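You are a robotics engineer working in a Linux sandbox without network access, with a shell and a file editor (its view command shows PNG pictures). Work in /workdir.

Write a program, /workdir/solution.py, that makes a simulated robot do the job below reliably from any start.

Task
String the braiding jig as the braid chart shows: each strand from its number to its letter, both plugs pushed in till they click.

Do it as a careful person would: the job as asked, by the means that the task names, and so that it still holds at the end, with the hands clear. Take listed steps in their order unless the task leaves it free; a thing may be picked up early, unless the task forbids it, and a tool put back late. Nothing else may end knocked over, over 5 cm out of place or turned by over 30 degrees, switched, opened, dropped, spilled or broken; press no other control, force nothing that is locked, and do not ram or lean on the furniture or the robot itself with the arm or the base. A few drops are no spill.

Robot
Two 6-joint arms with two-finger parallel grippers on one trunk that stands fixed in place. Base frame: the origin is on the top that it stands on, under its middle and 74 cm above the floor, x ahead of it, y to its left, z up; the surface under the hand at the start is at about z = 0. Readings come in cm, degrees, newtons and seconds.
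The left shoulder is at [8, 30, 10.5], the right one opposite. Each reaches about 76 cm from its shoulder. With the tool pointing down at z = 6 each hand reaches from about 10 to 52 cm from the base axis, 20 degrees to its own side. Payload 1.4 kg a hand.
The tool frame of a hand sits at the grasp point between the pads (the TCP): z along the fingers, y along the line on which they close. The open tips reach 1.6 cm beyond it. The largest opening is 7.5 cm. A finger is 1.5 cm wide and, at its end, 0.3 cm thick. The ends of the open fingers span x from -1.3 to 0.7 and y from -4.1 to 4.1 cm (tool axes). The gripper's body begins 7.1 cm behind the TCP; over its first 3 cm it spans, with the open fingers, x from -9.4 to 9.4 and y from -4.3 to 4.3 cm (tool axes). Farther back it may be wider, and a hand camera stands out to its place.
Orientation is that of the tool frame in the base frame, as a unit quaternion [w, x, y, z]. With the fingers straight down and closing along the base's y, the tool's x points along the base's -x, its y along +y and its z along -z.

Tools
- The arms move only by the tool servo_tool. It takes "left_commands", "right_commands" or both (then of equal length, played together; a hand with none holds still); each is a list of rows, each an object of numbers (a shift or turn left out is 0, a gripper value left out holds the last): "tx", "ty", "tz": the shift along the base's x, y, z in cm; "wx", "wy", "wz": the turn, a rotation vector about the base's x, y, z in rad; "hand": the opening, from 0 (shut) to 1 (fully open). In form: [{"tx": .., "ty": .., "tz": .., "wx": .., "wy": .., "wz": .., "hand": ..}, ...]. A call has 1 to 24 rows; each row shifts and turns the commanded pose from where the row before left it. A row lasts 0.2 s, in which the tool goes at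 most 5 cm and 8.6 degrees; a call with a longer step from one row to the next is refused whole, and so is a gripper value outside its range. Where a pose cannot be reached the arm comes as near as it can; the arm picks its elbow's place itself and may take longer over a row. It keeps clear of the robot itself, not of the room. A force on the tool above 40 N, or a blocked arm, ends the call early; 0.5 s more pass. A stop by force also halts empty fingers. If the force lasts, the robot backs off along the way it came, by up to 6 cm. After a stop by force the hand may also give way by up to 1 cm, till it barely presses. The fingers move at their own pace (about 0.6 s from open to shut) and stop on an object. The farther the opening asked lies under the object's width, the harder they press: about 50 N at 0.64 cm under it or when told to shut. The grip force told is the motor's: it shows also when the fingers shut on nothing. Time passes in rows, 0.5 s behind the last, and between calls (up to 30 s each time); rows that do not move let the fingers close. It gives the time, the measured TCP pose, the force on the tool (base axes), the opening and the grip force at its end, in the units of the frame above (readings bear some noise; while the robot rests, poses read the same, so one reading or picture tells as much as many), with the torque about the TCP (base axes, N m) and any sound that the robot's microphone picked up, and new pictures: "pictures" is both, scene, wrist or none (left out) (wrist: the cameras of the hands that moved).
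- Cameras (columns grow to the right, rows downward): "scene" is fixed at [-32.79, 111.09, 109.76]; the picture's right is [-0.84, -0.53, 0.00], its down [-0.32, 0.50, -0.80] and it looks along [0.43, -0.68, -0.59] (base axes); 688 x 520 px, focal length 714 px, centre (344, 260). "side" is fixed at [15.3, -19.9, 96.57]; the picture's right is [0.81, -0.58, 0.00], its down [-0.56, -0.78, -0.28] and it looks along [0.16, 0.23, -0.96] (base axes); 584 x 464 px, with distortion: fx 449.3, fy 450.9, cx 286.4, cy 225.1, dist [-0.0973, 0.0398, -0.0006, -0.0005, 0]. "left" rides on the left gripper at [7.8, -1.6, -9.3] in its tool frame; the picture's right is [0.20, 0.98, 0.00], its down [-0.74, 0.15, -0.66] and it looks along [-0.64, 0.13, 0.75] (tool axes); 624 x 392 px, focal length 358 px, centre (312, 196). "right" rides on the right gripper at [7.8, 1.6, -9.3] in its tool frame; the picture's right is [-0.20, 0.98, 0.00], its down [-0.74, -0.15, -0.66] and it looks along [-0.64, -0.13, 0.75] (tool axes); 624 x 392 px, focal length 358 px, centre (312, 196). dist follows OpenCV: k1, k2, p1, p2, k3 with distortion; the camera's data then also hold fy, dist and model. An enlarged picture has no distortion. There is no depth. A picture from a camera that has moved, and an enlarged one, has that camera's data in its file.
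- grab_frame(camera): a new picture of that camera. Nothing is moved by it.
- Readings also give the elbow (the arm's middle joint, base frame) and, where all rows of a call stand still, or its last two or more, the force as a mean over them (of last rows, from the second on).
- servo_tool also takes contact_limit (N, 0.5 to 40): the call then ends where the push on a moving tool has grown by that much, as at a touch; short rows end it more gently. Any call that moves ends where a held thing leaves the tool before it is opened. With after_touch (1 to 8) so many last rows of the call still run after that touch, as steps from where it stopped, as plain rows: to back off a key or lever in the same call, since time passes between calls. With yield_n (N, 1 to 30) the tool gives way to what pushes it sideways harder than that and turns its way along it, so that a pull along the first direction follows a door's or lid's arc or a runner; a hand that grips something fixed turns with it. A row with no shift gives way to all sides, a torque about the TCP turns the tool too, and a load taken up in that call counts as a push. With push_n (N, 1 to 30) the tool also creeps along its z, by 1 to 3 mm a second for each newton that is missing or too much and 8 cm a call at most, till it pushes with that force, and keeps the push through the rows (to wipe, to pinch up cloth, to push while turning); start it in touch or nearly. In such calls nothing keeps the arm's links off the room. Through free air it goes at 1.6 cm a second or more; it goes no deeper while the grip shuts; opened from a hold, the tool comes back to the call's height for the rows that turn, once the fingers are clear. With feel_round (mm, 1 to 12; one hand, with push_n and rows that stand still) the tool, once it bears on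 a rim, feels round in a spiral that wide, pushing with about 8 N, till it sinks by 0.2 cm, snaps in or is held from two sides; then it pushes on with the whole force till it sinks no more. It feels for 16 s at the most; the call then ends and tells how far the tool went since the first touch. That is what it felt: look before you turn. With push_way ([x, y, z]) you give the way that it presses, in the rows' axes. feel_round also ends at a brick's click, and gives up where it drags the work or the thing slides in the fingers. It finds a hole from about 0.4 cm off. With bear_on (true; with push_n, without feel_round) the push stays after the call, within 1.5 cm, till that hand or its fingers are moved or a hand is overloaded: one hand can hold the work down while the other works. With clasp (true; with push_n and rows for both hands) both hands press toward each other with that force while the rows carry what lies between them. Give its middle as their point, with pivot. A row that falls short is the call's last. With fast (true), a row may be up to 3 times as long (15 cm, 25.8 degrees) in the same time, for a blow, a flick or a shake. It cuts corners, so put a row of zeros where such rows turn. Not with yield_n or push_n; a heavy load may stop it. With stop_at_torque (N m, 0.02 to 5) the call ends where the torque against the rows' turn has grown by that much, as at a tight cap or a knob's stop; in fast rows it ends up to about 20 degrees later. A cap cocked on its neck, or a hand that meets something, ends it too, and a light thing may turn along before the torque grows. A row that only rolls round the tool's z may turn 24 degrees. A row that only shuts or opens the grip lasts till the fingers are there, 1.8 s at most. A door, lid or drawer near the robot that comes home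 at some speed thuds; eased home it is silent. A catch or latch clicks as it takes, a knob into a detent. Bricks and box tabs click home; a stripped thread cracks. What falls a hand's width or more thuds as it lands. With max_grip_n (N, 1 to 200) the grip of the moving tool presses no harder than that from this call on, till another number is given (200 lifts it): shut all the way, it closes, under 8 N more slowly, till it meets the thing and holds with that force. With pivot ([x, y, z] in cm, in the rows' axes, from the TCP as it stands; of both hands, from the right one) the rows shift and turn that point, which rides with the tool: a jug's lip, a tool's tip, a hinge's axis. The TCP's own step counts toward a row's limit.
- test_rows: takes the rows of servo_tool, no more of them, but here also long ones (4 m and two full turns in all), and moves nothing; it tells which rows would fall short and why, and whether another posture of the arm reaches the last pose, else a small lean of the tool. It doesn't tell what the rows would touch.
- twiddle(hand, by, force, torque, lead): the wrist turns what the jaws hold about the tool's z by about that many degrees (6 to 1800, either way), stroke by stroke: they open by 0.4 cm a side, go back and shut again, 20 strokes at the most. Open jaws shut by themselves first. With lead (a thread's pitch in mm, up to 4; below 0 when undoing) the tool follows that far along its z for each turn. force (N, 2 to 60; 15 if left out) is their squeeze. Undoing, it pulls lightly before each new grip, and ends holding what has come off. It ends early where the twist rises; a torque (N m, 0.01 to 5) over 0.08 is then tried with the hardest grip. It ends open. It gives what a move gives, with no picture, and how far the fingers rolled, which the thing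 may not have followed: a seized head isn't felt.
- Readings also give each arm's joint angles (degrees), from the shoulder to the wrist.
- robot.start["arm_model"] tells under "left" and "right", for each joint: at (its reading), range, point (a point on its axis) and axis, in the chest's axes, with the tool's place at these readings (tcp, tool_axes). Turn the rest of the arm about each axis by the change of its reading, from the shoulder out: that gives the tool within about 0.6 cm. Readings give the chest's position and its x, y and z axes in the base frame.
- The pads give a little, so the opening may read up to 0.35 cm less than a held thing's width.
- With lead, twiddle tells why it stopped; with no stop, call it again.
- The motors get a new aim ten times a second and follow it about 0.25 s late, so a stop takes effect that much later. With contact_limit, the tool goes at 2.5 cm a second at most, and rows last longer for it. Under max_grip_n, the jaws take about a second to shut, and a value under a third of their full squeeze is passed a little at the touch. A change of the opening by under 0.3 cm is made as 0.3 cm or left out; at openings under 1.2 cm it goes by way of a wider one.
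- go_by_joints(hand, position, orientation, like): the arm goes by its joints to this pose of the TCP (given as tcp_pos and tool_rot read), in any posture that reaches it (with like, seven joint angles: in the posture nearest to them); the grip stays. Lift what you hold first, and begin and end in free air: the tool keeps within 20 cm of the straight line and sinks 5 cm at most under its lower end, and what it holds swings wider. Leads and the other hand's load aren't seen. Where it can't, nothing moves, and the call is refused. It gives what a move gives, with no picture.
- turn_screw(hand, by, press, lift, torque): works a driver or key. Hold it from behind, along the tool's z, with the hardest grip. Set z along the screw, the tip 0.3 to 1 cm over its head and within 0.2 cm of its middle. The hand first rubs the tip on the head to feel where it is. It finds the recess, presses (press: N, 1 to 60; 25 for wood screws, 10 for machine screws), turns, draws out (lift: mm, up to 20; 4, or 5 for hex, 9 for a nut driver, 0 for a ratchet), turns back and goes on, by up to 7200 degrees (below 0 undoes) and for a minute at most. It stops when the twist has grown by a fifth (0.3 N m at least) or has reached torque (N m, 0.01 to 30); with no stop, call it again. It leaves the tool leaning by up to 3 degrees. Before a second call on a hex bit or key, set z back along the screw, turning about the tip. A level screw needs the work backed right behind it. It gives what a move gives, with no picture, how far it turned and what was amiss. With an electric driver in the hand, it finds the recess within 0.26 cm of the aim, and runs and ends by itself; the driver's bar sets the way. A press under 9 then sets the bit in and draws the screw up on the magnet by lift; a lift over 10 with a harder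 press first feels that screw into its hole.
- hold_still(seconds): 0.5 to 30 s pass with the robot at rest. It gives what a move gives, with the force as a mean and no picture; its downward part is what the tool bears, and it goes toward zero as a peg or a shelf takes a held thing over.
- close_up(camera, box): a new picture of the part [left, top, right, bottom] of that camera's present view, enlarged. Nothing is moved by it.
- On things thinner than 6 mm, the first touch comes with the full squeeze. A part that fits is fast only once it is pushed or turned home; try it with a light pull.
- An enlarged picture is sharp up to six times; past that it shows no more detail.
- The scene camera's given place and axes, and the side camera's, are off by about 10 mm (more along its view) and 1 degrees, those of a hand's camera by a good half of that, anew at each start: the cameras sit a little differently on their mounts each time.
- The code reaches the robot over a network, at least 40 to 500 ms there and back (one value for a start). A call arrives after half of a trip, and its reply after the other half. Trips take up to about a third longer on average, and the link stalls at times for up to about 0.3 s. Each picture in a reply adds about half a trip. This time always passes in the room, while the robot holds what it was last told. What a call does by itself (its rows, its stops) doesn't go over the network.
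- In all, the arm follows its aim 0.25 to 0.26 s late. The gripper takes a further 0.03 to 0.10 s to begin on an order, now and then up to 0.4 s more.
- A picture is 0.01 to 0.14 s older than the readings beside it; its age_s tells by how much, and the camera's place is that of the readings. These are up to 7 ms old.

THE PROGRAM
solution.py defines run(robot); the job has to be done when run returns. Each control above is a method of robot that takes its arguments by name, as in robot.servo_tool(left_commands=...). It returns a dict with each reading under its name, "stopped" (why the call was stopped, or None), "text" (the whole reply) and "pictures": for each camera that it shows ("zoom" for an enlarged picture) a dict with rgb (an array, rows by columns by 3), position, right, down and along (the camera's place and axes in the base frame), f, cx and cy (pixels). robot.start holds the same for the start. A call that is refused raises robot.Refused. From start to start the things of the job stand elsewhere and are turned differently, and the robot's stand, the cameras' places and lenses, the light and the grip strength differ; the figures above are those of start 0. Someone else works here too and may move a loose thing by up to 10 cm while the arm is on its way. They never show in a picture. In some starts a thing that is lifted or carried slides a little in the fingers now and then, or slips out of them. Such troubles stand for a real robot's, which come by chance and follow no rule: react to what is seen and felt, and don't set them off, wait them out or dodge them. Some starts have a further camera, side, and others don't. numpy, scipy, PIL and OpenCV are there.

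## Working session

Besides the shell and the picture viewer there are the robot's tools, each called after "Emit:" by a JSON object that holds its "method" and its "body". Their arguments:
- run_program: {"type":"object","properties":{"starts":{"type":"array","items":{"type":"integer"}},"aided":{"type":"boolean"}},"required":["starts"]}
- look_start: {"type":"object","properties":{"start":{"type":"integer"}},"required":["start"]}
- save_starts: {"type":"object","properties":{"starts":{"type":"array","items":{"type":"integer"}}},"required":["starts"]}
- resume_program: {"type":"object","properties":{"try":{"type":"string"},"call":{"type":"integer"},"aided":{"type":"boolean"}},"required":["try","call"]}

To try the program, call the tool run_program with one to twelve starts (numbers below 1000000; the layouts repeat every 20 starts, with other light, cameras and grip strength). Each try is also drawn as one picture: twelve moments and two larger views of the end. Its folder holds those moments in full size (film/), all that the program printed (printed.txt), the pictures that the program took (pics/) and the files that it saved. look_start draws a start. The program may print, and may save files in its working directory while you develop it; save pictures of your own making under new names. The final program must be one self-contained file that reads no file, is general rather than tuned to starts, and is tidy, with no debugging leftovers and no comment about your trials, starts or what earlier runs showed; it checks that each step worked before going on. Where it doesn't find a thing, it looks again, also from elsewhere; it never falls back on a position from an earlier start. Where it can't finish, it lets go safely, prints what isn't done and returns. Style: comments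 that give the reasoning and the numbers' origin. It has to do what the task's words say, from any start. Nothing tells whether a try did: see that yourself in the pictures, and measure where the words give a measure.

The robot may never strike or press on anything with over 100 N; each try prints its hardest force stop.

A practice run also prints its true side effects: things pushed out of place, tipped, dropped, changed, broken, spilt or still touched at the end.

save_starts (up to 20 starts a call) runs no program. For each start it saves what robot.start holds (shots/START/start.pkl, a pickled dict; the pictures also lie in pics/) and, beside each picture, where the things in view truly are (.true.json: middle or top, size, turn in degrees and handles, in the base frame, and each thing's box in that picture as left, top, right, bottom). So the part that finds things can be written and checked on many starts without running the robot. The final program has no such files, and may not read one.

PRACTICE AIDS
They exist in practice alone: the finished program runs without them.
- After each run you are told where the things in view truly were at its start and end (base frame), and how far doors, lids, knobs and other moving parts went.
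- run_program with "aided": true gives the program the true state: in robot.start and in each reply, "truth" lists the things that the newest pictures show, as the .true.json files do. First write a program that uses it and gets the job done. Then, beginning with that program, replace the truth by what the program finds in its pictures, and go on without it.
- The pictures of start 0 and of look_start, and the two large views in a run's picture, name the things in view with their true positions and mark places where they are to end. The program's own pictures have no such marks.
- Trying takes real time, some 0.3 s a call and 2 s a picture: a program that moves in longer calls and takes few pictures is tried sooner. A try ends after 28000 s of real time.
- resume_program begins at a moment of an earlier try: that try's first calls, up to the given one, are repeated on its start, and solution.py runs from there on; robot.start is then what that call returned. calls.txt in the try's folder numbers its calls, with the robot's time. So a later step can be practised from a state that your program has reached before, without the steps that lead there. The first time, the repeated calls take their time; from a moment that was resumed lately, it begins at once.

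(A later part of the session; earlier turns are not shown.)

```bash
cd /workdir/dev; cat p5_job.py
```

```text
# ---------------------------------------------------------------- the job

# The jig and the strands (cm), measured in pictures.
RAIL_GAP = 22.6            # between the rails' inner faces
RAIL = (8.5, 14.2, 4.8)    # a rail's far corner, from the table under the jig's middle
BOARD = (9.2, 14.4, 1.3)   # the same of the board
CHART_FOOT = 16.5          # behind the jig's middle
CARDS = ((-23, 25), (40, 84))   # the chart and the bead leaflet lean in one plane: their spans in y
WALLS = (35.0, -51.0)      # the table stands in a corner: x and y from the jig's middle
FREE_GROUND = 37.0         # to either side of it; the beads lie from 42 on
TETHER = 25.0              # from a socket to the face of the strand's other plug; the cord is taut at 27.5

GRIP_BACK = 1.55    # the fingers hold a plug this far behind its face, so they stay 0.8 cm off the rail
GRIP_DEPTH = 0.95   # the TCP over a plug's axis when the fingertips touch what it lies on
PLUG_WIDTHS, CORD_WIDTHS = (0.9, 1.4), (0.12, 0.45)   # a gripped plug reads 1.17, a cord 0.3
NARROW = 2.2        # an opening that passes round a plug but keeps clear of its neighbours
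PUSHES = (6, 12, 16, 19, 22)        # N. The detent takes about 16; from 25 on the plug slides in the fingers.
MAST = np.array([1.5, -2.0, 0.0])   # the camera mast on the trunk, at the height of a hanging plug

# Poses (x, y, z, view, pitch, roll; left arm) from which a hand's camera sees its half of the table.
SURVEY = [(24, 28, 13, 90, 0, -10), (26, 21, 16, -25, 20, 0), (22, 20, 13, -45, -10, 0), (30, 18, 15, -95, 10, 20),
          (27, 19, 14, -122, 27, 9), (31, 22, 13, -125, -10, 0), (27, 28, 13, -134, -9, -4)]
# The same from the table under the jig's middle: on the ground before the jig, on the board, on the own rail.
FRONT_VIEW = (-14, 12, 14, -90, 0, 0)
BOARD_VIEW = (-2, 6, 14, -90, 0, 18)
RAIL_VIEW = (-2, 11, 12.5, -90, -8, 15)

# A place to grip a strand, as the pose of a plug lying there. slack: how far the real plug is from
# it (0: this is the plug, else its cord). beside: the other strands that lie in the fingers' way.
Hold = namedtuple("Hold", "plug slack beside")
Sighting = namedtuple("Sighting", "plug distance holds")
Load = namedtuple("Load", "colour grasp taken_from")


def hand_points():
    """Points on both fingers at the narrow opening, and on the gripper's body (tool frame).

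    As one hand's camera shows the other hand, a finger is a wedge: straight on the camera's side,
    flaring by 48 degrees on the other, and 0.28 cm thicker with each cm from its tip.
    """
    up, across, outer, side = np.meshgrid(np.arange(0, 8.7, 0.35), np.linspace(0, 1, 14), (0, 1), (-1, 1))
    x = 0.7 + 0.05 * up - across * (1.4 + 1.15 * up)
    fingers = np.stack([x, side * (NARROW / 2 + outer * (0.3 + 0.28 * up)), 1.6 - up], -1).reshape(-1, 3)
    body = itertools.product(np.linspace(-10, 10, 9), (-5, 0, 5), (-7.1, -10.1))   # as given, and 0.6 cm more
    return np.vstack([fingers, list(body)])


HAND = hand_points()


class Grasp(namedtuple("Grasp", "arm upright pitch roll slack")):
    """A way to grip. Upright: the pin points to the camera's side, as plugging in needs it."""

    PLUG_LEANS = ((0, 0), (0, 10), (0, -10), (0, 18), (0, -18), (-12, 0), (-12, 10), (-12, -10), (15, 0), (30, 0))
    CORD_LEANS = ((0, 0), (-12, 0), (15, 0))   # no roll: both fingertips have to be on the ground

    @property
    def kind(self):
        return self.arm, self.upright, not self.slack

    def pose(self, plug, height=0.0):
        way = plug.axis if self.upright else -plug.axis
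        dip = np.clip(np.degrees(np.arcsin(-way[2])), -10, 10)   # a plug may lie with one end on the board
        R = tool(azimuth(-way), self.pitch + dip, self.roll)
        return plug.at(-GRIP_BACK) - (GRIP_DEPTH + height) * R[:, 2], R

    def viewpoint(self, plug):
        """Over the place and so far back that the camera has both it and the whole plug in the picture."""
        p, R = self.pose(plug, 8)
        p = p + (2 + self.slack * self.upright) * R[:, 0]
        return p, self.arm.leaning(p, R)


class Job(Body):
    def __init__(self, robot):
        super().__init__(robot)
        self.rails = {}        # arm: the rail on its side, as its own camera places it
        self.chart = {}        # colour: {arm: socket}
        self.seated = set()    # (colour, arm)
        self.seen = {}         # colour: sightings of its loose plugs
        self.tried = []        # (colour, place, grasp): what came to nothing is not simply repeated
        self.given_up = []     # the same for grips dropped on a closer look; kept only till a strand is moved
        self.laid = []         # (colour, place): where plugs were to be laid down
        self.holding = None    # a Load, while a strand is in the fingers
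        self.trouble = None    # the latest setback

    # ---- finding the jig and reading the chart

    def middle(self):
        """The table under the jig's middle."""
        return np.mean([rail.origin - [0, rail.side * RAIL_GAP / 2, 0] for rail in self.rails.values()], 0) * [1, 1, 0]

    def clear_of_walls(self, arm, q):
        joints = arm.forward(q)[2] - self.middle()   # the links are up to 6.5 cm thick round their joints
        joints[2] += 4 * unit(joints[2] - joints[3])   # and the forearm's housing juts out behind the elbow
        return joints[:, 0].max() < WALLS[0] - 8 and joints[:, 1].min() > WALLS[1] + 8

    def look_around(self):
        """Both hands look over their halves of the table, pose by pose."""
        for arm in self.arms:
            self.rise(arm)
            if abs(arm.p[1]) < 16:
                self.park(arm)
        for pose in SURVEY:
            self.follow({arm: arm.swing(*arm.mirrored(*pose)) for arm in self.arms}, hand=1.0, look=True)
            yield from self.arms

    def look_from(self, arm, pose, origin):
        self.park(self.other(arm))
        self.rise(arm)
        p, R = arm.mirrored(*pose)
        p = np.maximum(p + origin, [CLEAR_X - 5, -np.inf, 0])
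        self.swing(arm, p, arm.leaning(p, R), hand=1.0, look=True)
        return self.view(arm)

    def spot_rail(self, arm, view, middle, slack):
        rail = find_rail(view, Rail(arm.side, middle + [0, arm.side * RAIL_GAP / 2, SOCKET_Z]), slack)
        if rail is not None:
            self.rails[arm] = rail
        return rail is not None

    def find_jig(self, views):
        ahead = np.array([34.0, 0.0, 0.0])   # amid the ground that both hands reach
        self.rails = {}
        for arm in self.arms:
            any(self.spot_rail(arm, view, ahead, 8) for owner, view in views if owner is arm)
        for shift, arm in itertools.product(([0, 0, 0], [4, 5, 0], [4, -5, 0], [-5, 4, 0], [-5, -4, 0]), self.arms):
            if not self.rails:
                self.spot_rail(arm, self.look_from(arm, RAIL_VIEW, ahead + shift), ahead + shift, 6)
        if not self.rails:
            raise Setback("the jig was not found")
        for arm in self.arms:
            self.measure_rail(arm)

    def measure_rail(self, arm):
        """A hand looks at its rail from the posture in which it plugs in, so that its errors cancel."""
        middle = self.middle()
        if not any(self.spot_rail(arm, self.look_from(arm, RAIL_VIEW, middle + shift), middle, 4)
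                   for shift in ([0, 0, 0], [0, 3 * arm.side, 0], [-3, 0, 0], [3, -2 * arm.side, 0])):
            raise Setback(f"the rail on the {arm.name} was not found")
        note("rail", arm.name, self.rails[arm].origin)  #DBG

    def read_chart(self):
        middle = self.middle()
        # Seen from 30 degrees to one side, the chart's lines show between the open fingers.
        for (view, pitch), arm in itertools.product(((-30, 43), (-30, 50), (-22, 43), (-30, 36)), self.arms[::-1]):
            pose = (-6, 15, 24, view, pitch, 0)
            p, R = arm.mirrored(*pose)
            if not self.clear_of_walls(arm, arm.solve(p + middle, R)[0]):
                continue
            places = read_chart(self.look_from(arm, pose, middle), middle + CHART_CENTRE)
            note("chart", arm.name, places)  #DBG
            if places:
                self.chart = {colour: dict(zip(self.arms, places[colour])) for colour in COLOURS}
                return
        raise Setback("the chart could not be read")

    # ---- finding the strands

    def socket(self, colour, arm):
        return self.rails[arm].socket(self.chart[colour][arm])

    def plugged_by(self, colour):
        return [arm for arm in self.arms if (colour, arm) in self.seated]

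    def floor(self, view):
        """A function from pixels to the points where a plug's axis would lie there, on the table or the board."""
        middle = self.middle()

        def points_at(pixels):
            points, raised = view.on_plane(pixels, PLUG_RADIUS), view.on_plane(pixels, PLUG_RADIUS + BOARD[2])
            on_board = np.all(np.abs(raised - middle)[:, :2] < BOARD[:2], axis=1)
            points[on_board] = raised[on_board]
            # Not on the chart's coloured lines, nor among the beads, nor so far off that a degree is a cm.
            sight, normal = points - view.pos, np.cross([0, 1, 0], CHART_UP)
            share = (middle + [CHART_FOOT, 0, 0] - view.pos) @ normal / (sight @ normal)   # of the way, at the chart
            on_chart = (share > 0) & (share < 0.95) & (np.abs(view.pos[1] + share * sight[:, 1] - middle[1]) < 19)
            aside = np.abs(points[:, 1] - middle[1]) > FREE_GROUND + 4
            points[on_chart | aside | (np.linalg.norm(sight, axis=1) > 42)] = np.nan
            return points

        return points_at

    def sightings(self, view, colour):
        """The loose plugs of a colour that a picture shows, each with the places to grip it or its cord."""
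        def is_seated(plug, arm):
            off_sight = np.cross(self.socket(colour, arm) - view.pos, unit(plug.face - view.pos))
            return np.linalg.norm(off_sight) < 6 and plug.axis @ self.rails[arm].inward > 0.5

        def hold(plug, slack):
            return Hold(plug, slack, colours_beside(view, plug) - {colour})

        found, floor = [], self.floor(view)
        for plug in find_plugs(view, colour, floor):
            if any(is_seated(plug, arm) for arm in self.plugged_by(colour)):
                continue
            points = strand_pixels(view, colour, floor)[1]
            holds, cord = [hold(plug, 0)], (plug.at(-GRIP_BACK - 2.5), plug.axis)
            for slack in (4, 5.5, 7, 8.5, 10):   # follow the cord from the plug's rear
                cord = cord and cord_at(points, cord[0] - 1.5 * cord[1], cord[1])
                if cord:
                    holds.append(hold(Plug(cord[0] + GRIP_BACK * cord[1], cord[1]), slack))
            found.append(Sighting(plug, np.linalg.norm(plug.face - view.pos), holds))
        return found

    def distinct(self, colour):
        """The nearest sighting of each loose plug."""
        kept = []
        for seen in sorted(self.seen[colour], key=lambda seen: seen.distance):
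            if all(np.linalg.norm(seen.plug.at(-1.5) - nearer.plug.at(-1.5)) > 6 for nearer in kept):
                kept.append(seen)
        return kept[:2 - len(self.plugged_by(colour))]

    def search(self, colour):
        """Pictures in which a strand may show, the likeliest first."""
        arms = sorted(self.arms, key=lambda arm: (colour, arm) in self.seated)
        near = [FRONT_VIEW, BOARD_VIEW]
        farther = [RAIL_VIEW, (-2, 20, 13, -20, 10, 0), (2, 0, 13, -30, 15, 0), (-20, 4, 14, -120, 10, 0)]
        first, last = (near, farther) if self.plugged_by(colour) else ([], near + farther)
        for pose, arm in itertools.product(first, arms):
            yield self.look_from(arm, pose, self.middle())
        for arm in self.look_around():
            yield self.view(arm)
        for pose, arm in itertools.product(last, arms):
            yield self.look_from(arm, pose, self.middle())

    # ---- choosing a grip

    def clearance(self, grasp, plug):
        """How far the hand stays from the jig, the seated plugs, the cards and the walls (cm; below 0 they meet)."""
        def from_box(points, low, high):
            return np.maximum(low - points, points - high).max(1).min()

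        p, R = grasp.pose(plug)
        middle = self.middle()
        points = HAND @ R.T + p - middle
        folded = np.column_stack([np.abs(points[:, :2]), points[:, 2]])
        sheared = points - np.outer(points[:, 2], [CHART_UP[0] / CHART_UP[2], 0, 0])   # the cards then stand upright
        gaps = [from_box(folded, [-RAIL[0], RAIL_GAP / 2, -99], RAIL),
                *(from_box(sheared, [CHART_FOOT, right, -99], [99, left, 99]) for right, left in CARDS),
                min(WALLS[0] - points[:, 0].max(), points[:, 1].min() - WALLS[1]) - 1]   # known only to a cm
        if np.any(np.abs(plug.at(-GRIP_BACK) - middle)[:2] > BOARD[:2]):
            # The board is so low that a fingertip which just meets its edge slides down it.
            gaps.append(from_box(folded, [-99] * 3, BOARD) + 0.8)
        for colour, arm in self.seated:
            centre = self.socket(colour, arm) - 1.5 * self.rails[arm].inward - middle
            gaps.append(from_box(points, centre - [PLUG_RADIUS, 1.5, 99], centre + [PLUG_RADIUS, 1.5, PLUG_RADIUS]))
        return min(gaps)

    def plugs_in_at_once(self, colour, grasp):
        # Leant towards the pin, the fingers would meet the rail before the plug is home.
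        return grasp.upright and not grasp.slack and grasp.pitch <= 0 and (colour, grasp.arm) not in self.seated

    def cost(self, colour, grasp, hold):
        """About 25 for an easy grip; 100 more if the strand then has to be laid down again first."""
        place, gap = hold.plug.face, self.clearance(grasp, hold.plug)
        before = [tried for what, where, tried in self.tried + self.given_up
                  if what == colour and np.linalg.norm(where - place) < 3]
        alike = [tried for tried in before if tried.kind == grasp.kind]
        return (np.linalg.norm(place - grasp.arm.points[0]) / 2 + abs(grasp.pitch) / 2 + abs(grasp.roll) / 2
                + (2 * self.chart[colour][grasp.arm] if self.plugs_in_at_once(colour, grasp) else 100)
                + (20 + 2 * grasp.slack if grasp.slack else 0)
                + 150 * max(0.6 - gap, 0) + 10 * max(1.5 - gap, 0) + 200 * bool(hold.beside)
                + 50 * len(alike) + 30 * before.count(grasp))

    def feasible(self, grasp, plug):
        """Whether the arm gets there with its joints inside their limits and clear of the walls and of itself."""
        arm, poses = grasp.arm, [grasp.viewpoint(plug), grasp.pose(plug, 3.5), grasp.pose(plug)]
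        if any(margin < 3 or not self.clear_of_walls(arm, q) for q, margin in (arm.solve(*pose) for pose in poses)):
            return False
        nearer = 1.5 * unit((arm.points[0] - plug.face) * [1, 1, 0])   # than seen, or than commanded
        return self.reaches(arm, poses + [(p + nearer, R) for p, R in poses[::-1]])
< truncated lines 275-412 >
...     note("touch", held.face, held.axis, held.at(-GRIP_BACK), arm.force)  #DBG
            if held.at(-GRIP_BACK)[2] < (0.3 if grasp.slack else 1.25):
                break
        if held.at(-GRIP_BACK)[2] > 2.1:   # the fingertips end 1.6 cm beyond the TCP, and the estimate is good to 0.5
            raise Setback(f"something is in the fingers' way to the {colour} strand")
        self.servo({arm: [row(hand=0.0)]})
        note("width", arm.width)  #DBG
        least, most = CORD_WIDTHS if grasp.slack else PLUG_WIDTHS
        if not least < arm.width < most:
            raise Setback(f"the fingers did not close on the {colour} strand alone")
        held = Plug(held.face * [1, 0, 1], held.axis * [1, 0, 1])
        if self.plugs_in_at_once(colour, grasp):
            held = self.measure_held(colour, arm, held)
        self.holding, self.given_up = Load(colour, grasp, plug), []
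        for seen in itertools.chain(*self.seen.values()):
            for hold in seen.holds:
                hold.beside.discard(colour)
        self.lift()
        return held

    def measure_held(self, colour, arm, held):
        """The plug's pose in the hand, from an enlarged picture of its front: it may have slid."""
        plug, share = fit_plug(self.enlarged(arm, held.face, 2.4), colour, arm.in_room(held), loose=0.7, length=0.8)
        held = arm.in_hand(plug)
        jut = held.face[0] / held.axis[0]   # of the face, from the fingers' middle
        note("held", round(share, 2), held.face, held.axis, round(jut, 2), round(held.at(-jut)[2], 2))  #DBG
        # It has to lie between the fingers, about square to them, and jut out beyond their 0.7 cm.
        between = abs(held.face[1]) < 0.4 and held.at(-jut)[2] < 1.6
        if not (share >= SEEN and between and -0.25 < held.axis[2] < 0.5 and 1.0 < jut < 2.6):
            raise Setback(f"the {colour} plug sits badly in the fingers")
        return held

    def check_grip(self):
        colour, grasp, _ = self.holding
        if grasp.arm.width < CORD_WIDTHS[0]:
            self.holding = None
            raise Setback(f"the {colour} strand slipped out of the fingers")
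        if grasp.arm.width < PLUG_WIDTHS[0] and not grasp.slack:
            self.holding = self.holding._replace(grasp=grasp._replace(slack=3))
            raise Setback(f"the {colour} plug slid out of the fingers, which now hold its cord")

    def lift(self):
        """Rise with a strand; if its other end is seated, a little towards that, so that the cord stays slack."""
        colour, arm = self.holding.colour, self.holding.grasp.arm
        anchors = [self.socket(colour, other) for other in self.plugged_by(colour)]
        self.rise(arm, drift=3 * unit((anchors[0] - arm.p) * [1, 1, 0]) - 2 * UP if anchors else np.zeros(3))
        self.check_grip()

    def carry(self, arm, path, **options):
        self.follow({arm: path}, **options)
        self.check_grip()

    def hoist(self, arm, bearing, radius, height=29):
        """Hold a strand that far from the arm's base; at 29 cm all of it is off the table."""
        p = arm.points[0] * [1, 1, 0] + radius * heading(bearing) + height * UP
        self.carry(arm, arm.swing(p, arm.leaning(p, tool(bearing))), step=2.0)

    def hoist_here(self, arm):
        outward = (arm.p - arm.points[0])[:2]
        self.hoist(arm, azimuth(outward), np.clip(np.linalg.norm(outward), 20, 30))

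    def lay_tail(self, colour, arm, held):
        """Lift the whole strand and set its free end down before the jig, where the other hand can take it."""
        self.hoist_here(arm)
        # The stiff cord hangs its free plug 9 cm beyond the hand and 23 cm below it. Landed a little too
        # far from the socket, the plug is then drawn straight, and stops short of the board.
        socket = self.socket(colour, arm) * [1, 1, 0]
        for angle in range(158 - 8 * self.chart[colour][arm], 90, -4):
            way = heading(-arm.side * angle)
            if np.linalg.norm(socket + 28 * way - MAST) > 9:
                break
        level = tool(-arm.side * min(angle, 142), np.degrees(np.arcsin(-held.axis[2])))
        p = socket + 19 * way + 31 * UP
        self.carry(arm, arm.swing(p, arm.leaning(p, level)), step=1.5)
        p = p - 11 * UP
        self.carry(arm, arm.line(p, arm.leaning(p, level)), step=1.5)

    def lay_down(self):
        """Lay the held strand on free ground, or else back where it lay."""
        colour, grasp, taken_from = self.holding
        arm, loose, plug = grasp.arm, not self.plugged_by(colour), self.place_for(colour, grasp) or taken_from
        note("NB lay", colour, plug.face - self.middle(), round(azimuth(plug.axis)))  #DBG
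        self.laid.append((colour, plug.at(grasp.slack)))
        if loose:   # the free end lands first and the strand is drawn out from it
            self.hoist_here(arm)
            for height in (29, 20):
                self.hoist(arm, azimuth(plug.face - arm.points[0]), 36 if grasp.upright else 24, height)
        p, R = grasp.pose(plug, 7)
        self.carry(arm, arm.swing(p, arm.leaning(p, R)), step=1.5)
        self.carry(arm, arm.line(*grasp.pose(plug, 2)), step=1.0)
        self.lower(arm, *grasp.pose(plug, -0.5))
        self.release(arm)
        near = Plug(plug.at(grasp.slack), plug.axis)
        if loose and not grasp.upright:
            near = Plug(near.at(-27), -near.axis)
        self.seen[colour] = [Sighting(near, 30.0, [Hold(near, 0, set())])]

    def release(self, arm):
        self.servo({arm: [row(hand=(NARROW + 0.4) / OPENING)]})
        self.holding = None
        self.rise(arm)

    # ---- plugging in

    def aimed(self, colour, arm, held, roll):
        """The pose that puts the pin's tip at the mouth of its socket, along the socket's axis."""
        inward = self.rails[arm].inward
        R = tool(azimuth(-inward), np.degrees(np.arcsin(-held.axis[2])), arm.side * roll)
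        R = rot(np.cross(R @ held.axis, inward)) @ R
        return self.socket(colour, arm) - R @ held.at(PIN_LENGTH), R

    def roll_for(self, colour, arm, held):
        """The hand leans back, off the chart, and as much more as its wrist needs to reach and to push."""
        for roll in (15, 20, 25, 30):
            p, R = self.aimed(colour, arm, held, roll)
            q = arm.solve(p, R)[0]
            pushing = q + wind_up(arm.jacobian(q, R @ held.face), PUSHES[-1] * self.rails[arm].inward)
            if min(arm.margin(pushing), arm.solve(p + 4.5 * UP, R)[1]) > 5:
                break
        return roll

    def track_rail(self, arm, slack):
        rail = find_rail(self.view(arm), self.rails[arm], slack)
        note("rail", None if rail is None else (DEBUG["marks"], rail.origin, np.degrees(rotvec(rail.R))))  #DBG
        self.rails[arm] = rail or self.rails[arm]
        return rail is not None

    def press(self, arm, held, travel, forces):
        """Move the plug by `travel` cm along its socket, with each of the forces in turn. True at its click.

        The joints are soft springs: a plain shift of the command would tilt the hand by a degree for
        each newton and jam the pin. So each joint is wound up by just its share of the force.
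        """
        way, start, R = self.rails[arm].inward, arm.in_room(held), arm.R
        J = arm.jacobian(arm.q, start.face - arm.p)
        advance = np.linalg.solve(J, np.r_[travel * way, 0, 0, 0])
        command, rest = arm.q + arm.lead, arm.q + advance + JOINT_LAG * np.sign(advance)
        for force in forces:
            rest = rest + np.linalg.solve(J, np.r_[0, 0, 0, rotvec(R @ arm.R.T)])   # undo any tilt, about the plug
            aim = np.clip(rest + wind_up(J, force * way), *(arm.limits + [0.03, -0.03]).T)
            reply = self.servo({arm: rows_along(arm.joint_path(command, aim), 5) + [row()] * 2})
            command, clicked = aim, "snap" in reply.get("heard", "")
            note("  push", force, arm.in_room(held).face - start.face, np.degrees(rotvec(arm.R @ R.T)), reply.get(arm.name + "_mean force"), reply.get("heard"))  #DBG
            if reply["stopped"] or "out of reach" in reply["text"]:   # the robot has unwound the command itself
                return clicked
            if clicked or travel < 0 and (arm.in_room(held).face - start.face) @ way < 0.8 * travel:
                break
        reply = self.servo({arm: rows_along(arm.joint_path(command, arm.q), 6)})   # unwind, or the hand would spring
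        arm.lead = np.zeros(6)
        return clicked or "snap" in reply.get("heard", "")

    def plug_in(self, colour, arm, held):
        def go(gap, offset, **options):
            p, R = self.aimed(colour, arm, held, roll)
            self.carry(arm, arm.line(p - gap * self.rails[arm].inward + offset, R), **options)

        def overview(gap):
            """From over the rail, and nearer its middle, the camera sees most of the marks."""
            go(gap, [-1 - SOCKET_X[self.chart[colour][arm]] / 2, 0, 4.5], step=1.5, look=True)
            return self.track_rail(arm, 1.8)

        roll, tracked = self.roll_for(colour, arm, held), False
        # A socket catches a pin from 0.4 cm off. Heights are the least sure, so later tries vary them.
        for height in (0, 0, 0.25, -0.25):
            if not tracked:
                any(overview(gap) for gap in (-1.6, -2.5, -0.5))
                go(2.0, [0, 0, 2.5], step=1.0)
            go(1.8, [0, 0, height], step=0.7)
            held = self.measure_held(colour, arm, held)
            go(0.8, [0, 0, height], step=0.4, look=True)
            tracked = self.track_rail(arm, 1.2)
            go(0.1, [0, 0, height], step=0.3)
            note(" gap", 0.1, self.rails[arm].R.T @ (arm.in_room(held).at(PIN_LENGTH) - self.socket(colour, arm)))  #DBG
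            if self.press(arm, held, 1.0, PUSHES):
                self.seated.add((colour, arm))
                self.release(arm)
                return
            self.press(arm, held, -2.0, (-1, -4, -8))
            go(2.4, [0, 0, 0], step=0.7)
        self.lift()
        self.lay_down()
        self.measure_rail(arm)   # afresh, in case the rail is not where it was thought to be
        raise Setback(f"the {colour} plug did not click")

    def inspect(self, arm):
        """Look along a rail; a plug that does not show in its socket from any side counts as loose again."""
        missing = {colour for colour in COLOURS if (colour, arm) in self.seated}
        for shift in ([0, 0, 0], [-3, -2 * arm.side, 0], [3, -2 * arm.side, 0]):
            if missing:
                view = self.look_from(arm, RAIL_VIEW, self.middle() + shift)
                self.track_rail(arm, 1.8)
                for colour in missing:  #DBG
                    plug, share = fit_plug(view, colour, Plug(self.socket(colour, arm), self.rails[arm].inward), loose=0.3, slant=0.1)  #DBG
                    note("inspect", colour, round(share, 2), self.rails[arm].R.T @ (plug.face - self.socket(colour, arm)), round(coverage(view, colour, Plug(self.socket(colour, arm), self.rails[arm].inward), 0.5)[0].max(), 2))  #DBG
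                plugs = {colour: Plug(self.socket(colour, arm), self.rails[arm].inward) for colour in missing}
                missing = {colour for colour in missing if coverage(view, colour, plugs[colour], 0.5)[0].max() < 0.45}
        self.seated -= {(colour, arm) for colour in missing}

    # ---- the whole

    def advance(self, colour):
        """Take a loose plug of a strand and plug it in, or else lay the strand where that can be done."""
        grasp, plug = self.approach(colour)
        held = self.grip(colour, grasp, plug)
        if not self.plugs_in_at_once(colour, grasp):
            self.lay_down()
            return
        if not self.plugged_by(colour):
            self.lay_tail(colour, grasp.arm, held)
        self.plug_in(colour, grasp.arm, held)

    def attempt(self, step, *arguments):
        """Do a step. After a setback: lay down what is still held, open the fingers and get them clear."""
        mishaps = (Setback, self.robot.Refused, ValueError)   # the last is a fit that has no solution
        try:
            return step(*arguments)
        except mishaps as why:
            note("SETBACK", repr(why))  #DBG
            self.trouble = why
        with suppress(*mishaps):
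            if self.holding:
                self.lift()
                self.lay_down()
        for arm in self.arms:
            with suppress(*mishaps):
                if arm.width < NARROW:
                    self.release(arm)
                self.rise(arm)
        self.holding = None
        return None

    def prepare(self):
        """Find the jig and the strands and read the chart. Returns the order of the strands."""
        pictures = [(arm, self.pictures[arm]) for arm in self.look_around()]
        views = [(arm, self.view(arm, picture)) for arm, picture in pictures]
        self.find_jig(views)
        self.read_chart()
        self.seen = {colour: [seen for _, view in views for seen in self.sightings(view, colour)] for colour in COLOURS}
        # From a near socket a free end only just clears the opposite rail, and it slides into that rail's
        # corner if other cords lift it. So those strands come first, but each after any that lies on it.
        pairs, order = crossings([view for _, view in views]), []
        for colour in sorted(COLOURS, key=lambda colour: -min(self.chart[colour].values())):
            order += [upper for upper, lower in pairs if lower == colour] + [colour]
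        return list(dict.fromkeys(order))

    def string(self, order, turns):
        while True:
            # A strand takes two or three turns. After every four it waits for the others, which may be in its way.
            left = [colour for colour in order if len(self.plugged_by(colour)) < 2 and turns[colour] < 16]
            if not left:
                return
            colour = min(left, key=lambda colour: turns[colour] // 4)
            turns[colour] += 1
            self.attempt(self.advance, colour)

    def run(self):
        order = self.attempt(self.prepare) or self.attempt(self.prepare) or []
        note("order", order)  #DBG
        turns = dict.fromkeys(order, 0)
        for _ in range(3):
            self.string(order, turns)
            count = len(self.seated)
            for arm in self.arms:
                self.attempt(self.inspect, arm)
            if len(self.seated) == count:
                break
        for arm in self.arms:
            self.attempt(self.park, arm)
        missing = [f"{colour} at its {end}" for colour in COLOURS for arm, end in zip(self.arms, ("number", "letter"))
                   if (colour, arm) not in self.seated]
        print(f"Not plugged in: {', '.join(missing)}. Last trouble: {self.trouble}." if missing
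              else "All eight plugs have clicked into the sockets that the chart shows.")
        print("seated", len(self.seated), turns)  #DBG


def run(robot):
    robot = Logged(robot)  #DBG
    Job(robot).run()
```

```bash
cd /workdir/dev; sed -n 272,415p p5_job.py
```

```text
            return False
        nearer = 1.5 * unit((arm.points[0] - plug.face) * [1, 1, 0])   # than seen, or than commanded
        return self.reaches(arm, poses + [(p + nearer, R) for p, R in poses[::-1]])

    def places_before_jig(self, colour, grasp):
        """Places for the free plug of a strand that is seated at one end: at its cord's length, pointing away."""
        other = self.plugged_by(colour)[0]
        anchor = self.socket(colour, other) * [1, 1, 0]
        for turn, aim in itertools.product((0, 25, -25, 50, -50, 80, -80), ((-17, -5), (-15, -8), (-17, 0))):
            way = unit(self.middle() + [aim[0], aim[1] * other.side, 0] - anchor)
            yield Plug(anchor + (TETHER - grasp.slack) * way + PLUG_RADIUS * UP, heading(azimuth(way) + turn))

    def places_before_arm(self, colour, grasp):
        """Places for a loose strand: straight out from the arm's base, from 18 cm (clear of the arm) to 45 cm."""
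        base = grasp.arm.points[0] * [1, 1, 0] + PLUG_RADIUS * UP
        others = [hold.plug.face for other in COLOURS if other != colour
                  for seen in self.distinct(other) for hold in seen.holds]

        def room(bearing):
            return min([6.0, *(np.linalg.norm(base + 19.5 * heading(bearing) - point) for point in others)])

        for way in map(heading, sorted(range(-18, 19, 3), key=lambda bearing: abs(bearing) / 20 - room(bearing))):
            if abs((base + 45 * way - self.middle())[1]) < FREE_GROUND:
                yield (Plug(base + (18 + grasp.slack) * way, -way) if grasp.upright
                       else Plug(base + (45 - grasp.slack) * way, way))

    def place_for(self, colour, grasp):
        """Where a strand held in that way can be laid so that a plug can then be taken upright, or None."""
        def times_used(plug):   # if the strand has to be laid down again, that was no good place
            return sum(what == colour and np.linalg.norm(where - plug.at(grasp.slack)) < 3 for what, where in self.laid)

        places = (self.places_before_jig if self.plugged_by(colour) else self.places_before_arm)(colour, grasp)
        return next((plug for plug in sorted(places, key=times_used)
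                     if self.clearance(grasp, plug) > 1 and self.feasible(grasp, plug)), None)

    def best_grip(self, colour, limit, bonus):
        """The cheapest feasible (grasp, hold) under a limit of cost, or None."""
        choices = [(Grasp(arm, upright, pitch, roll, hold.slack), hold)
                   for seen in self.distinct(colour) for hold in seen.holds
                   for pitch, roll in (Grasp.CORD_LEANS if hold.slack else Grasp.PLUG_LEANS)
                   for arm, upright in itertools.product(self.arms, (True, False))]
        costs = [self.cost(colour, *choice) - bonus(*choice) for choice in choices]
        for cost, (grasp, hold) in sorted(zip(costs, choices), key=lambda pair: pair[0]):
            if (cost < limit and self.clearance(grasp, hold.plug) > -0.4 and self.feasible(grasp, hold.plug)
                    and (self.plugs_in_at_once(colour, grasp) or self.place_for(colour, grasp))):
                note("==", colour, round(cost), grasp.arm.name, *grasp[1:], hold.plug.face - self.middle(), round(azimuth(hold.plug.axis)), round(self.clearance(grasp, hold.plug), 1), hold.beside or "")  #DBG
                return grasp, hold
        return None

    def choose(self, colour, bonus=lambda grasp, hold: 0):
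        """Where to grip a strand, and how. A roundabout way is taken only once all of its loose ends are seen."""
        for view in itertools.chain([None], self.search(colour)):
            if view is not None:
                self.seen[colour] += self.sightings(view, colour)
            whole = len(self.distinct(colour)) + len(self.plugged_by(colour)) >= 2
            choice = self.best_grip(colour, np.inf if whole else 120, bonus)
            if choice:
                return choice
        choice = self.best_grip(colour, np.inf, bonus)
        if choice is None:
            self.seen[colour] = []
            raise Setback(f"the {colour} strand was not found within reach")
        return choice

    def approach(self, colour):
        """Bring a hand over the best grip, and look from there, till the choice stands."""
        def at_hand(grasp, hold):
            if grasp.arm is not arm or not any(hold is other for seen in fresh for other in seen.holds):
                return False
            p, R = grasp.viewpoint(hold.plug)
            return np.linalg.norm(p - arm.p) < 7 and np.linalg.norm(rotvec(R @ arm.R.T)) < 0.45

        grasp, hold = self.choose(colour)
        # Each look places a strand a little differently, the two hands' by up to 3 cm. So that the choice
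        # does not go to and fro, a grip at hand counts for more with each look, and one given up for less.
        for looks in range(5):
            arm, before = grasp.arm, (colour, hold.plug.face, grasp)
            self.tried.append(before)   # it stays on record if the hand does not get there
            self.travel(arm, *grasp.viewpoint(hold.plug), hand=1.0, look=True)
            self.tried.pop()
            fresh = self.sightings(self.view(arm), colour)
            note("look", [(seen.plug.face - hold.plug.at(hold.slack), round(azimuth(seen.plug.axis) - azimuth(hold.plug.axis))) for seen in fresh])  #DBG
            if any(np.linalg.norm(seen.plug.face - hold.plug.at(hold.slack)) < 7 for seen in fresh):
                self.seen[colour] = fresh + [seen for seen in self.seen[colour]   # only the other end is kept
                                             if np.linalg.norm(seen.plug.face - hold.plug.face) > 14]
            else:   # the strand has been moved, so nothing known of it holds
                note("NB gone", colour)  #DBG
                self.seen[colour] = fresh
                self.given_up.append(before)
            grasp, hold = self.choose(colour, lambda *choice: 30 * looks * at_hand(*choice))
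            if at_hand(grasp, hold):
                return grasp, hold.plug
            if grasp.kind != before[2].kind:
                self.given_up.append(before)
        raise Setback(f"the {colour} plug is never where it was seen")

    # ---- gripping, carrying and laying down

    def hover(self, grasp, plug, height, **options):
        """Over a place. The fingers stand wide so as to hide little, as far as that keeps them 1 cm off the jig."""
        room = self.clearance(grasp, plug.moved(np.eye(3), height * UP)) - 1
        opening = NARROW + np.clip(2 * room, 0, height / 2)
        self.line(grasp.arm, *grasp.pose(plug, height), step=1.5, hand=opening / OPENING, **options)

    def close_in_on_plug(self, colour, grasp, plug):
        arm, lying = grasp.arm, plug.at(-1.5)[2]
        for height in (3.2, 1.8):
            self.hover(grasp, plug, height)
            view = self.enlarged(arm, arm.in_hand(plug).at(-1), 5)
            plug, share = fit_plug(view, colour, centred(view, colour, plug), loose=0.7)
            note("hover", height, round(share, 2), arm.in_hand(plug).face, arm.in_hand(plug).axis, plug.face)  #DBG
            if share < SEEN:
                raise Setback(f"the {colour} plug is no longer under the hand")
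            # A plug with a side hidden seems thinner and so farther off; the arm's own error is under 1 cm.
            sight, rise = plug.at(-1.5) - view.pos, plug.at(-1.5)[2] - lying
            plug = Plug(plug.face - sight / sight[2] * (rise - np.clip(rise, -1, 1)), plug.axis)
        return plug

    def close_in_on_cord(self, colour, grasp, plug):
        for height in (5.5, 3.5, 1.8):   # the way from the viewpoint slants, so it ends higher than the rails
            view = self.view(grasp.arm)
            cord = cord_at(strand_pixels(view, colour, self.floor(view))[1], plug.at(-GRIP_BACK), plug.axis)
            note("cord", cord)  #DBG
            if cord is None:
                raise Setback(f"the {colour} cord is no longer under the hand")
            plug = Plug(cord[0] + GRIP_BACK * cord[1], cord[1])
            self.hover(grasp, plug, height, look=height > 2)
        return plug

    def grip(self, colour, grasp, plug):
        """Close in, looking again at each height, and grip. Returns the plug's pose in the hand."""
        arm = grasp.arm
        self.tried.append((colour, plug.face, grasp))
        self.seen[colour] = []
        plug = (self.close_in_on_cord if grasp.slack else self.close_in_on_plug)(colour, grasp, plug)
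        # The thin cord is caught only with the fingertips on the ground, so there the touch ends the way.
        # The joints' friction can pass for a touch: hence a second go where the hand is still high.
        for _ in range(2):
            self.lower(arm, *grasp.pose(plug, -1.0 if grasp.slack else -0.2), hand=NARROW / OPENING)
            held = arm.in_hand(plug)
            note("touch", held.face, held.axis, held.at(-GRIP_BACK), arm.force)  #DBG
            if held.at(-GRIP_BACK)[2] < (0.3 if grasp.slack else 1.25):
                break
        if held.at(-GRIP_BACK)[2] > 2.1:   # the fingertips end 1.6 cm beyond the TCP, and the estimate is good to 0.5
```

```bash
cd /workdir/dev; cat dbg.py lg.py mk.sh mkfinal.sh; ls ../runs/042_start5212 ../runs/043_start5212; ls ../runs/042_start5212/pics | grep left | grep png | tr '\n' ' '; sed -n 1,299p p3_vision.py | grep -n "^def \|^class "
```

```text
from lg import *
from lib0 import *
import lib0
lib0.note=lambda *a,**k:print(*a)
def draw_plug(v,plug,crop=None,size=400):
    pts=plug_edges(v,plug)[0]; c=v.project(plug.face+pts@plug.frame(v.pos).T); lo,hi=c.min(0),c.max(0); m=(lo+hi)/2; h=(hi-lo).max()*.65
    if crop: m=v.project(plug.face); h=crop*v.f/np.linalg.norm(plug.face-v.pos)
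    k=size/(2*h); A=np.array([[k,0,size/2-k*m[0]],[0,k,size/2-k*m[1]]])
    im=cv2.warpAffine(v.rgb,A,(size,size),flags=cv2.INTER_CUBIC)
    T=lambda p:(p*k+A[:,2])
    for p in T(c): cv2.circle(im,tuple((p*16).astype(int).tolist()),16,(255,255,255),-1,cv2.LINE_AA,4)
    return im
def sheet(ims,cols,name='m'):
    ims=list(ims)
    while len(ims)%cols: ims.append(0*ims[0])
    cv2.imwrite(f'/workdir/tmp/{name}.png',np.vstack([np.hstack(ims[i:i+cols]) for i in range(0,len(ims),cols)])[...,::-1])
def text(im,s,y=14): cv2.putText(im,s,(3,y),0,.45,(0,0,0),3);cv2.putText(im,s,(3,y),0,.45,(255,255,0),1);return im
def toolpose(o,h):
    w,x,y,z=o[h+'_tool_rot'];return np.array(o[h+'_tcp_pos']),Rotation.from_quat([x,y,z,w]).as_matrix()
def plot(series,w=700,h=180,lines=True,title=''):
    im=np.full((h,w,3),255,np.uint8)
    X=np.concatenate([np.asarray(s[0],float) for s in series]);Y=np.concatenate([np.asarray(s[1],float) for s in series])
    x0,x1,y0,y1=X.min(),X.max()+1e-9,Y.min(),Y.max()+1e-9
    T=lambda x,y:(int(40+(x-x0)/(x1-x0)*(w-50)),int(h-15-(y-y0)/(y1-y0)*(h-25)))
    for y in np.linspace(y0,y1,5): cv2.line(im,T(x0,y),T(x1,y),(220,220,220));cv2.putText(im,'%.2f'%y,(0,T(x0,y)[1]),0,.33,(0,0,0))
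    for x in np.linspace(x0,x1,5): cv2.putText(im,'%.1f'%x,(T(x,y0)[0]-15,h-2),0,.33,(0,0,0))
    if x0<0<x1: cv2.line(im,T(0,y0),T(0,y1),(150,150,150))
    for s,c in zip(series,[(0,0,255),(255,80,0),(0,150,0),(150,0,150),(0,0,0)]):
        P=[T(x,y) for x,y in zip(*s)]
        for p in P: cv2.circle(im,p,2,c,-1)
        if lines: cv2.polylines(im,[np.array(P)],False,c,1,cv2.LINE_AA)
    cv2.putText(im,title,(50,12),0,.4,(0,0,0))
    return im
import pickle,glob,json
import numpy as np
np.set_printoptions(precision=2,suppress=True,linewidth=170)
def load(run,start=None):
    d=sorted(glob.glob(f'/workdir/runs/{run:03d}_start{start if start is not None else "*"}'))[0]
    return pickle.load(open(d+'/log.pkl','rb'))
def shot(i): return pickle.load(open(f'/workdir/shots/{i}/start.pkl','rb'))
def truth(i):
    T={}
    for f in glob.glob(f'/workdir/shots/{i}/pics/*.true.json'):
        for t in json.load(open(f))['things']: T[(t['name'],tuple(t['centre']))]=t
    return list(T.values())
OFFS={0:(0,0),1:(0,-5),12:(-10,0),15:(-5,5),19:(-5,-5),**{i:(0,5) for i in (2,3,5,6)},**{i:(-5,0) for i in (4,11,17,18)},**{i:(0,-5) for i in (7,8,9,10,13,14,16)}}
def jig(i): return 38+OFFS[i%20][0],OFFS[i%20][1]
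cd /workdir/dev; cat p1_geom.py p2_arm.py p3_vision.py p4_body.py p5_job.py > lib0.py; cat lib0.py x_dev.py > ../solution.py; python -m pyflakes ../solution.py 2>/dev/null
cd /workdir/dev; sh mk.sh; grep -v '#DBG' lib0.py | python -c "
import sys,re
s=sys.stdin.read(); s=re.sub(r'\n{4,}','\n\n\n',s); sys.stdout.write(s.rstrip()+'\n')" > final.py; python -m pyflakes final.py; python -m pycodestyle --max-line-length=120 final.py 2>/dev/null | head
../runs/042_start5212:
calls.txt
film
film.png
pics
printed.txt
solution.py

../runs/043_start5212:
calls.txt
film
film.png
log.pkl
notes.txt
pics
printed.txt
solution.py
000_left.png 001_left.png 002_left.png 004_left.png 005_left.png 007_left.png 008_left.png 010_left.png 013_left.png 029_left.png 086_left.png 097_left.png 100_left.png 105_left.png 119_left.png 124_left.png 145_left.png 347_left.png 352_left.png 365_left.png 370_left.png 382_left.png 395_left.png 396_left.png 397_left.png 399_left.png 400_left.png 405_left.png 421_left.png 436_left.png 437_left.png 438_left.png 439_left.png 440_left.png 452_left.png 464_left.png 469_left.png 470_left.png 492_left.png 617_left.png 622_left.png 636_left.png 641_left.png 657_left.png 661_left.png 676_left.png 680_left.png 694_left.png 695_left.png 702_left.png 727_left.png 729_left.png 735_left.png 740_left.png 741_left.png 760_left.png 775_left.png 787_left.png 835_left.png 848_left.png 852_left.png 863_left.png 867_left.png 885_left.png 889_left.png 982_left.png 15:def colour_mask(rgb, colour):
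31:class Plug:
49:def ring_points(rings, angles):
53:def plug_edges(view, plug):
93:def edge_offsets(image, pixels, normals, reach, sides=None):
106:def fit_plug(view, colour, guess, loose=1.0, slant=0.25, length=9.0):
162:def strand_pixels(view, colour, floor):
175:def find_plugs(view, colour, floor):
205:def cord_at(points, place, way):
218:def coverage(view, colour, plug, reach=0.0):
226:def centred(view, colour, plug):
233:def colours_beside(view, plug):
256:class Rail:
278:def dark_marks(view, rail, slack):
```

```bash
cd /workdir/dev; cat x_dev.py; sed -n 1,160p p3_vision.py
```

```text
import pickle, traceback
np.set_printoptions(precision=2, suppress=True, linewidth=200, legacy='1.25')
NOTES = []; VERBOSE = 0; LOG = []
def note(*a, level=1):
    s = ' '.join(str(x) for x in a).replace('array', '')
    NOTES.append(f'[{len(LOG)}] ' + s)
    if level <= VERBOSE: print(s)
class Logged:
    def __init__(s, robot):
        s.robot = robot; s.start = robot.start; s.Refused = robot.Refused; LOG.append(('start', 'start', {}, robot.start))
    def __getattr__(s, name):
        def f(**k):
            o = getattr(s.robot, name)(**k); LOG.append(('', name, k, o))
            ex = [l for l in o['text'].split('\n') if not l.startswith(('left_', 'right_', 'chest', 'clock', 'left joints', 'right joints', 'heard: snap', 'stopped in row')) and 'stops so far' not in l and 'hardest press' not in l and name == 'servo_tool']
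            if ex: note('   >>', ex)
            return o
        return f
def snap(job, tag):
    if not SNAP: return
    o = job.robot.grab_frame(camera='scene')
    note('snap', tag, [a.p for a in job.arms], [(t['name'][0], t['centre'], round(t['yaw']), round(t['tilt'])) for t in o.get('truth', []) if 'cord plug' in t['name']])
SNAP = False
_run = run
def run(robot):
    try: _run(robot)
    except Exception: print(traceback.format_exc()[-700:])
    finally:
        pickle.dump(LOG, open('log.pkl', 'wb')); open('notes.txt', 'w').write('\n'.join(NOTES) + '\n')

# ---------------------------------------------------------------- colours and plugs

COLOURS = ("orange", "green", "blue", "yellow")

# A plug's body and pin as rings (place along the axis from the front face, radius), cm, measured
# in enlarged pictures.
BODY = np.array([(0.0, 0.54), (-0.11, 0.64), (-2.6, 0.64), (-3.3, 0.3)])
PIN = np.array([(0.0, 0.27), (0.7, 0.27), (0.9, 0.15)])
PLUG_RADIUS = 0.65
PIN_LENGTH = 0.9
SEEN = 0.35   # the share of a plug's outline that must show in its colour: a fit beside it has 0.1, a glossy plug 0.5


def colour_mask(rgb, colour):
    """The pixels that have a strand's colour.

    Log ratios of the channels do not change with brightness or shadow. All wood here lies within
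    red/green 0.1..0.6 and green/blue 0.2..0.9; each strand lies well outside, in its own direction.
    """
    smooth = cv2.GaussianBlur(rgb.astype(np.float32), (0, 0), 0.7)
    log = np.log(smooth + 6)   # the 6 keeps the grain in near-black pixels from looking coloured
    rg, gb = log[..., 0] - log[..., 1], log[..., 1] - log[..., 2]
    margins = {"orange": lambda: [rg - 0.75, gb - 0.2],
               "green": lambda: [-rg - 0.1, gb - 0.25],
               "blue": lambda: [-gb - 0.12, 0.1 - rg],
               "yellow": lambda: [gb - np.minimum(1.5 * rg + 0.55, 1.2), rg - 0.05, 0.8 - rg]}[colour]()
    return np.min([*margins, smooth.max(-1) - 20], axis=0) > 0


class Plug:
    """A plug's pose: the middle of its front face and the way its pin points."""

    def __init__(self, face, axis):
        self.face, self.axis = np.asarray(face, float), unit(np.asarray(axis, float))

    def at(self, along):
        return self.face + along * self.axis

    def moved(self, R, t):
        return Plug(R @ self.face + t, R @ self.axis)

    def frame(self, eye):
        """Columns: the axis, the way across it towards the eye, and the third."""
        side = unit(np.cross(self.axis, eye - self.face))
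        return np.column_stack([self.axis, np.cross(side, self.axis), side])


def ring_points(rings, angles):
    return np.array([(s, r * np.cos(a), r * np.sin(a)) for s, r in rings for a in angles])


def plug_edges(view, plug):
    """Where the plug shows edges: points (its own frame), their normals in the picture, and on which
    side its colour lies (1 against the normal, -1 along it, 0 both or neither). The sides come in two
    columns: with the front face in colour, and with it dark or mirroring the table."""
    frame = plug.frame(view.pos)

    def pixels_of(points):
        return view.project(plug.face + points @ frame.T)

    def curve(corners):
        """Points every 0.08 cm along a line through the corners."""
        along = np.r_[0, np.cumsum(np.linalg.norm(np.diff(corners, axis=0), axis=1))]
        points = np.column_stack([np.interp(np.arange(0, along[-1], 0.08), along, c) for c in corners.T])
        tangent = np.gradient(pixels_of(points), axis=0)
        return points, tangent[:, ::-1] * [1, -1] / (np.linalg.norm(tangent, axis=1, keepdims=True) + 1e-9)

    def silhouette(rings):
        points = ring_points(rings, np.linspace(0, 2 * np.pi, 48, endpoint=False))
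        corners = points[cv2.convexHull(pixels_of(points).astype(np.float32), returnPoints=False)[:, 0]]
        return *curve(np.vstack([corners, corners[:1]])), pixels_of(corners).astype(np.float32)

    def within(points, polygon):
        return np.array([cv2.pointPolygonTest(polygon, tuple(p), False) > 0 for p in pixels_of(points)])

    body, body_normals, body_outline = silhouette(BODY)
    pin, pin_normals, pin_outline = silhouette(PIN)
    on_body, free = within(pin, body_outline), body[:, 0] > BODY[-1, 0] + 0.05   # the cord leaves the last ring
    if plug.axis @ (view.pos - plug.face) > 0:   # the front shows: the pin before it, and the chamfer's two rims
        free &= ~within(body, pin_outline)
        inner, outer = (curve(ring_points([ring], np.linspace(-1.2, 1.2, 20))) for ring in BODY[:2])
        forward = np.sign(inner[1] @ np.diff(view.project([plug.face, plug.at(1)]), axis=0)[0])
        parts = [(pin, pin_normals, -1.0 * on_body, 0), (*inner, 0, forward), (*outer, 0, 0),
                 (body[free], body_normals[free], 1, body[free, 0] < BODY[1, 0] - 0.01)]
    else:
        parts = [(pin[~on_body], pin_normals[~on_body], 0, 0), (body[free], body_normals[free], 1, 1)]
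    parts = [(points, normals, np.column_stack([np.zeros(len(points)) + side for side in sides]))
             for points, normals, *sides in parts]
    return [np.concatenate(column) for column in zip(*parts)]


def edge_offsets(image, pixels, normals, reach, sides=None):
    """How far (px) along each normal the image's clearest edge within reach lies, and its contrast."""
    steps = np.arange(-np.ceil(reach) - 1, np.ceil(reach) + 1.1, 0.5)
    grid = (pixels[:, None] + steps[:, None] * normals[:, None]).astype(np.float32)
    profile = cv2.remap(image, grid[..., 0], grid[..., 1], cv2.INTER_LINEAR, borderMode=cv2.BORDER_REPLICATE)
    change, steps = profile[:, :-4] - profile[:, 4:], steps[2:-2]
    contrast = np.linalg.norm(change, axis=-1) if sides is None else np.maximum(change * sides[:, None], 0)
    best = (contrast * np.exp(-(steps / reach) ** 2)).argmax(1)
    peak = contrast[np.arange(len(best)), best]
    weight = np.maximum(contrast - 0.6 * peak[:, None], 0) * (np.abs(steps - steps[best][:, None]) < 2.1) + 1e-9
    return weight @ steps / weight.sum(1), peak


def fit_plug(view, colour, guess, loose=1.0, slant=0.25, length=9.0):
    """Fit the plug's edges. Its known size gives the distance, so this needs no table plane.

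    loose (cm) and slant (rad) tell how far the guess may be off; only `length` cm behind the front
    face are used. Returns the plug and the share of its coloured outline that was found.
    """
    patch = cv2.GaussianBlur(colour_mask(view.rgb, colour).astype(np.float32), (0, 0), 0.8)
    light = np.sqrt(cv2.GaussianBlur(view.rgb.astype(np.float32), (0, 0), 0.7))
    scale = view.f / np.linalg.norm(guess.face - view.pos)   # pixels a cm
    across = guess.frame(view.pos)[:, 1:]

    def plug_of(x):
        axis = unit(guess.axis + across @ x[3:])
        return Plug(guess.at(-1.3) + x[:3] + 1.3 * axis, axis)

    def pixels_of(x, points):
        plug = plug_of(x)
        return view.project(plug.face + points @ plug.frame(view.pos).T)

    def measure(x, reach, face=None):
        """The edges of the colour patch (face 0: in colour, 1: not), or else those of brightness."""
        points, normals, sides = plug_edges(view, plug_of(x))
        pixels = pixels_of(x, points)
        use = (points[:, 0] > -length) & view.inside(pixels, 3) & (face is None or sides[:, face] != 0)
        if use.sum() < 15:
            raise LookupError
        offsets, contrast = edge_offsets(light if face is None else patch, pixels[use], normals[use],
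                                         reach, None if face is None else sides[use, face])
        return points[use], normals[use], pixels[use] + offsets[:, None] * normals[use], np.minimum(contrast / 0.4, 1)

    def refine(x, reaches, face=None):
        for reach in np.maximum(scale * np.array(reaches), 2):
            points, normals, edges, weight = measure(x, reach, face)
            gain = weight / (0.4 * reach)
            x = least_squares(lambda x: np.r_[gain * ((pixels_of(x, points) - edges) * normals).sum(1),
                                              x[:3] / loose, x[3:] / slant], x, loss="cauchy", max_nfev=6).x
        return x

    def share(x):
        return max(measure(x, max(0.1 * scale, 2), face)[3].mean() for face in (0, 1))

    # The colour patch cannot be mistaken, so it leads from afar. But gloss and shade eat into it, so
    # the last rounds go by sharp changes of brightness, from several seeds; the best covered wins.
    try:
        rough = [refine(np.zeros(5), (0.7, 0.4, 0.25, 0.12), face) for face in (0, 1)]
        seeds = [np.zeros(5), *rough, *(np.r_[x[:3], 0, 0] for x in rough)]
        fits = [refine(x, (0.15, 0.1, 0.06, 0.04, 0.03)) for x in seeds]
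        scores = [measure(x, max(0.015 * scale, 0.8))[3].mean() + 0.5 * share(x) - 0.3 * np.linalg.norm(x[3:])
                  for x in fits]
        DEBUG["fits"] = [(round(score, 2), round(share(x), 2), x) for score, x in zip(scores, fits)]  #DBG
        best = fits[np.argmax(scores)]
        return plug_of(best), share(best)
    except LookupError:   # the plug is out of the picture
        return guess, 0.0
```

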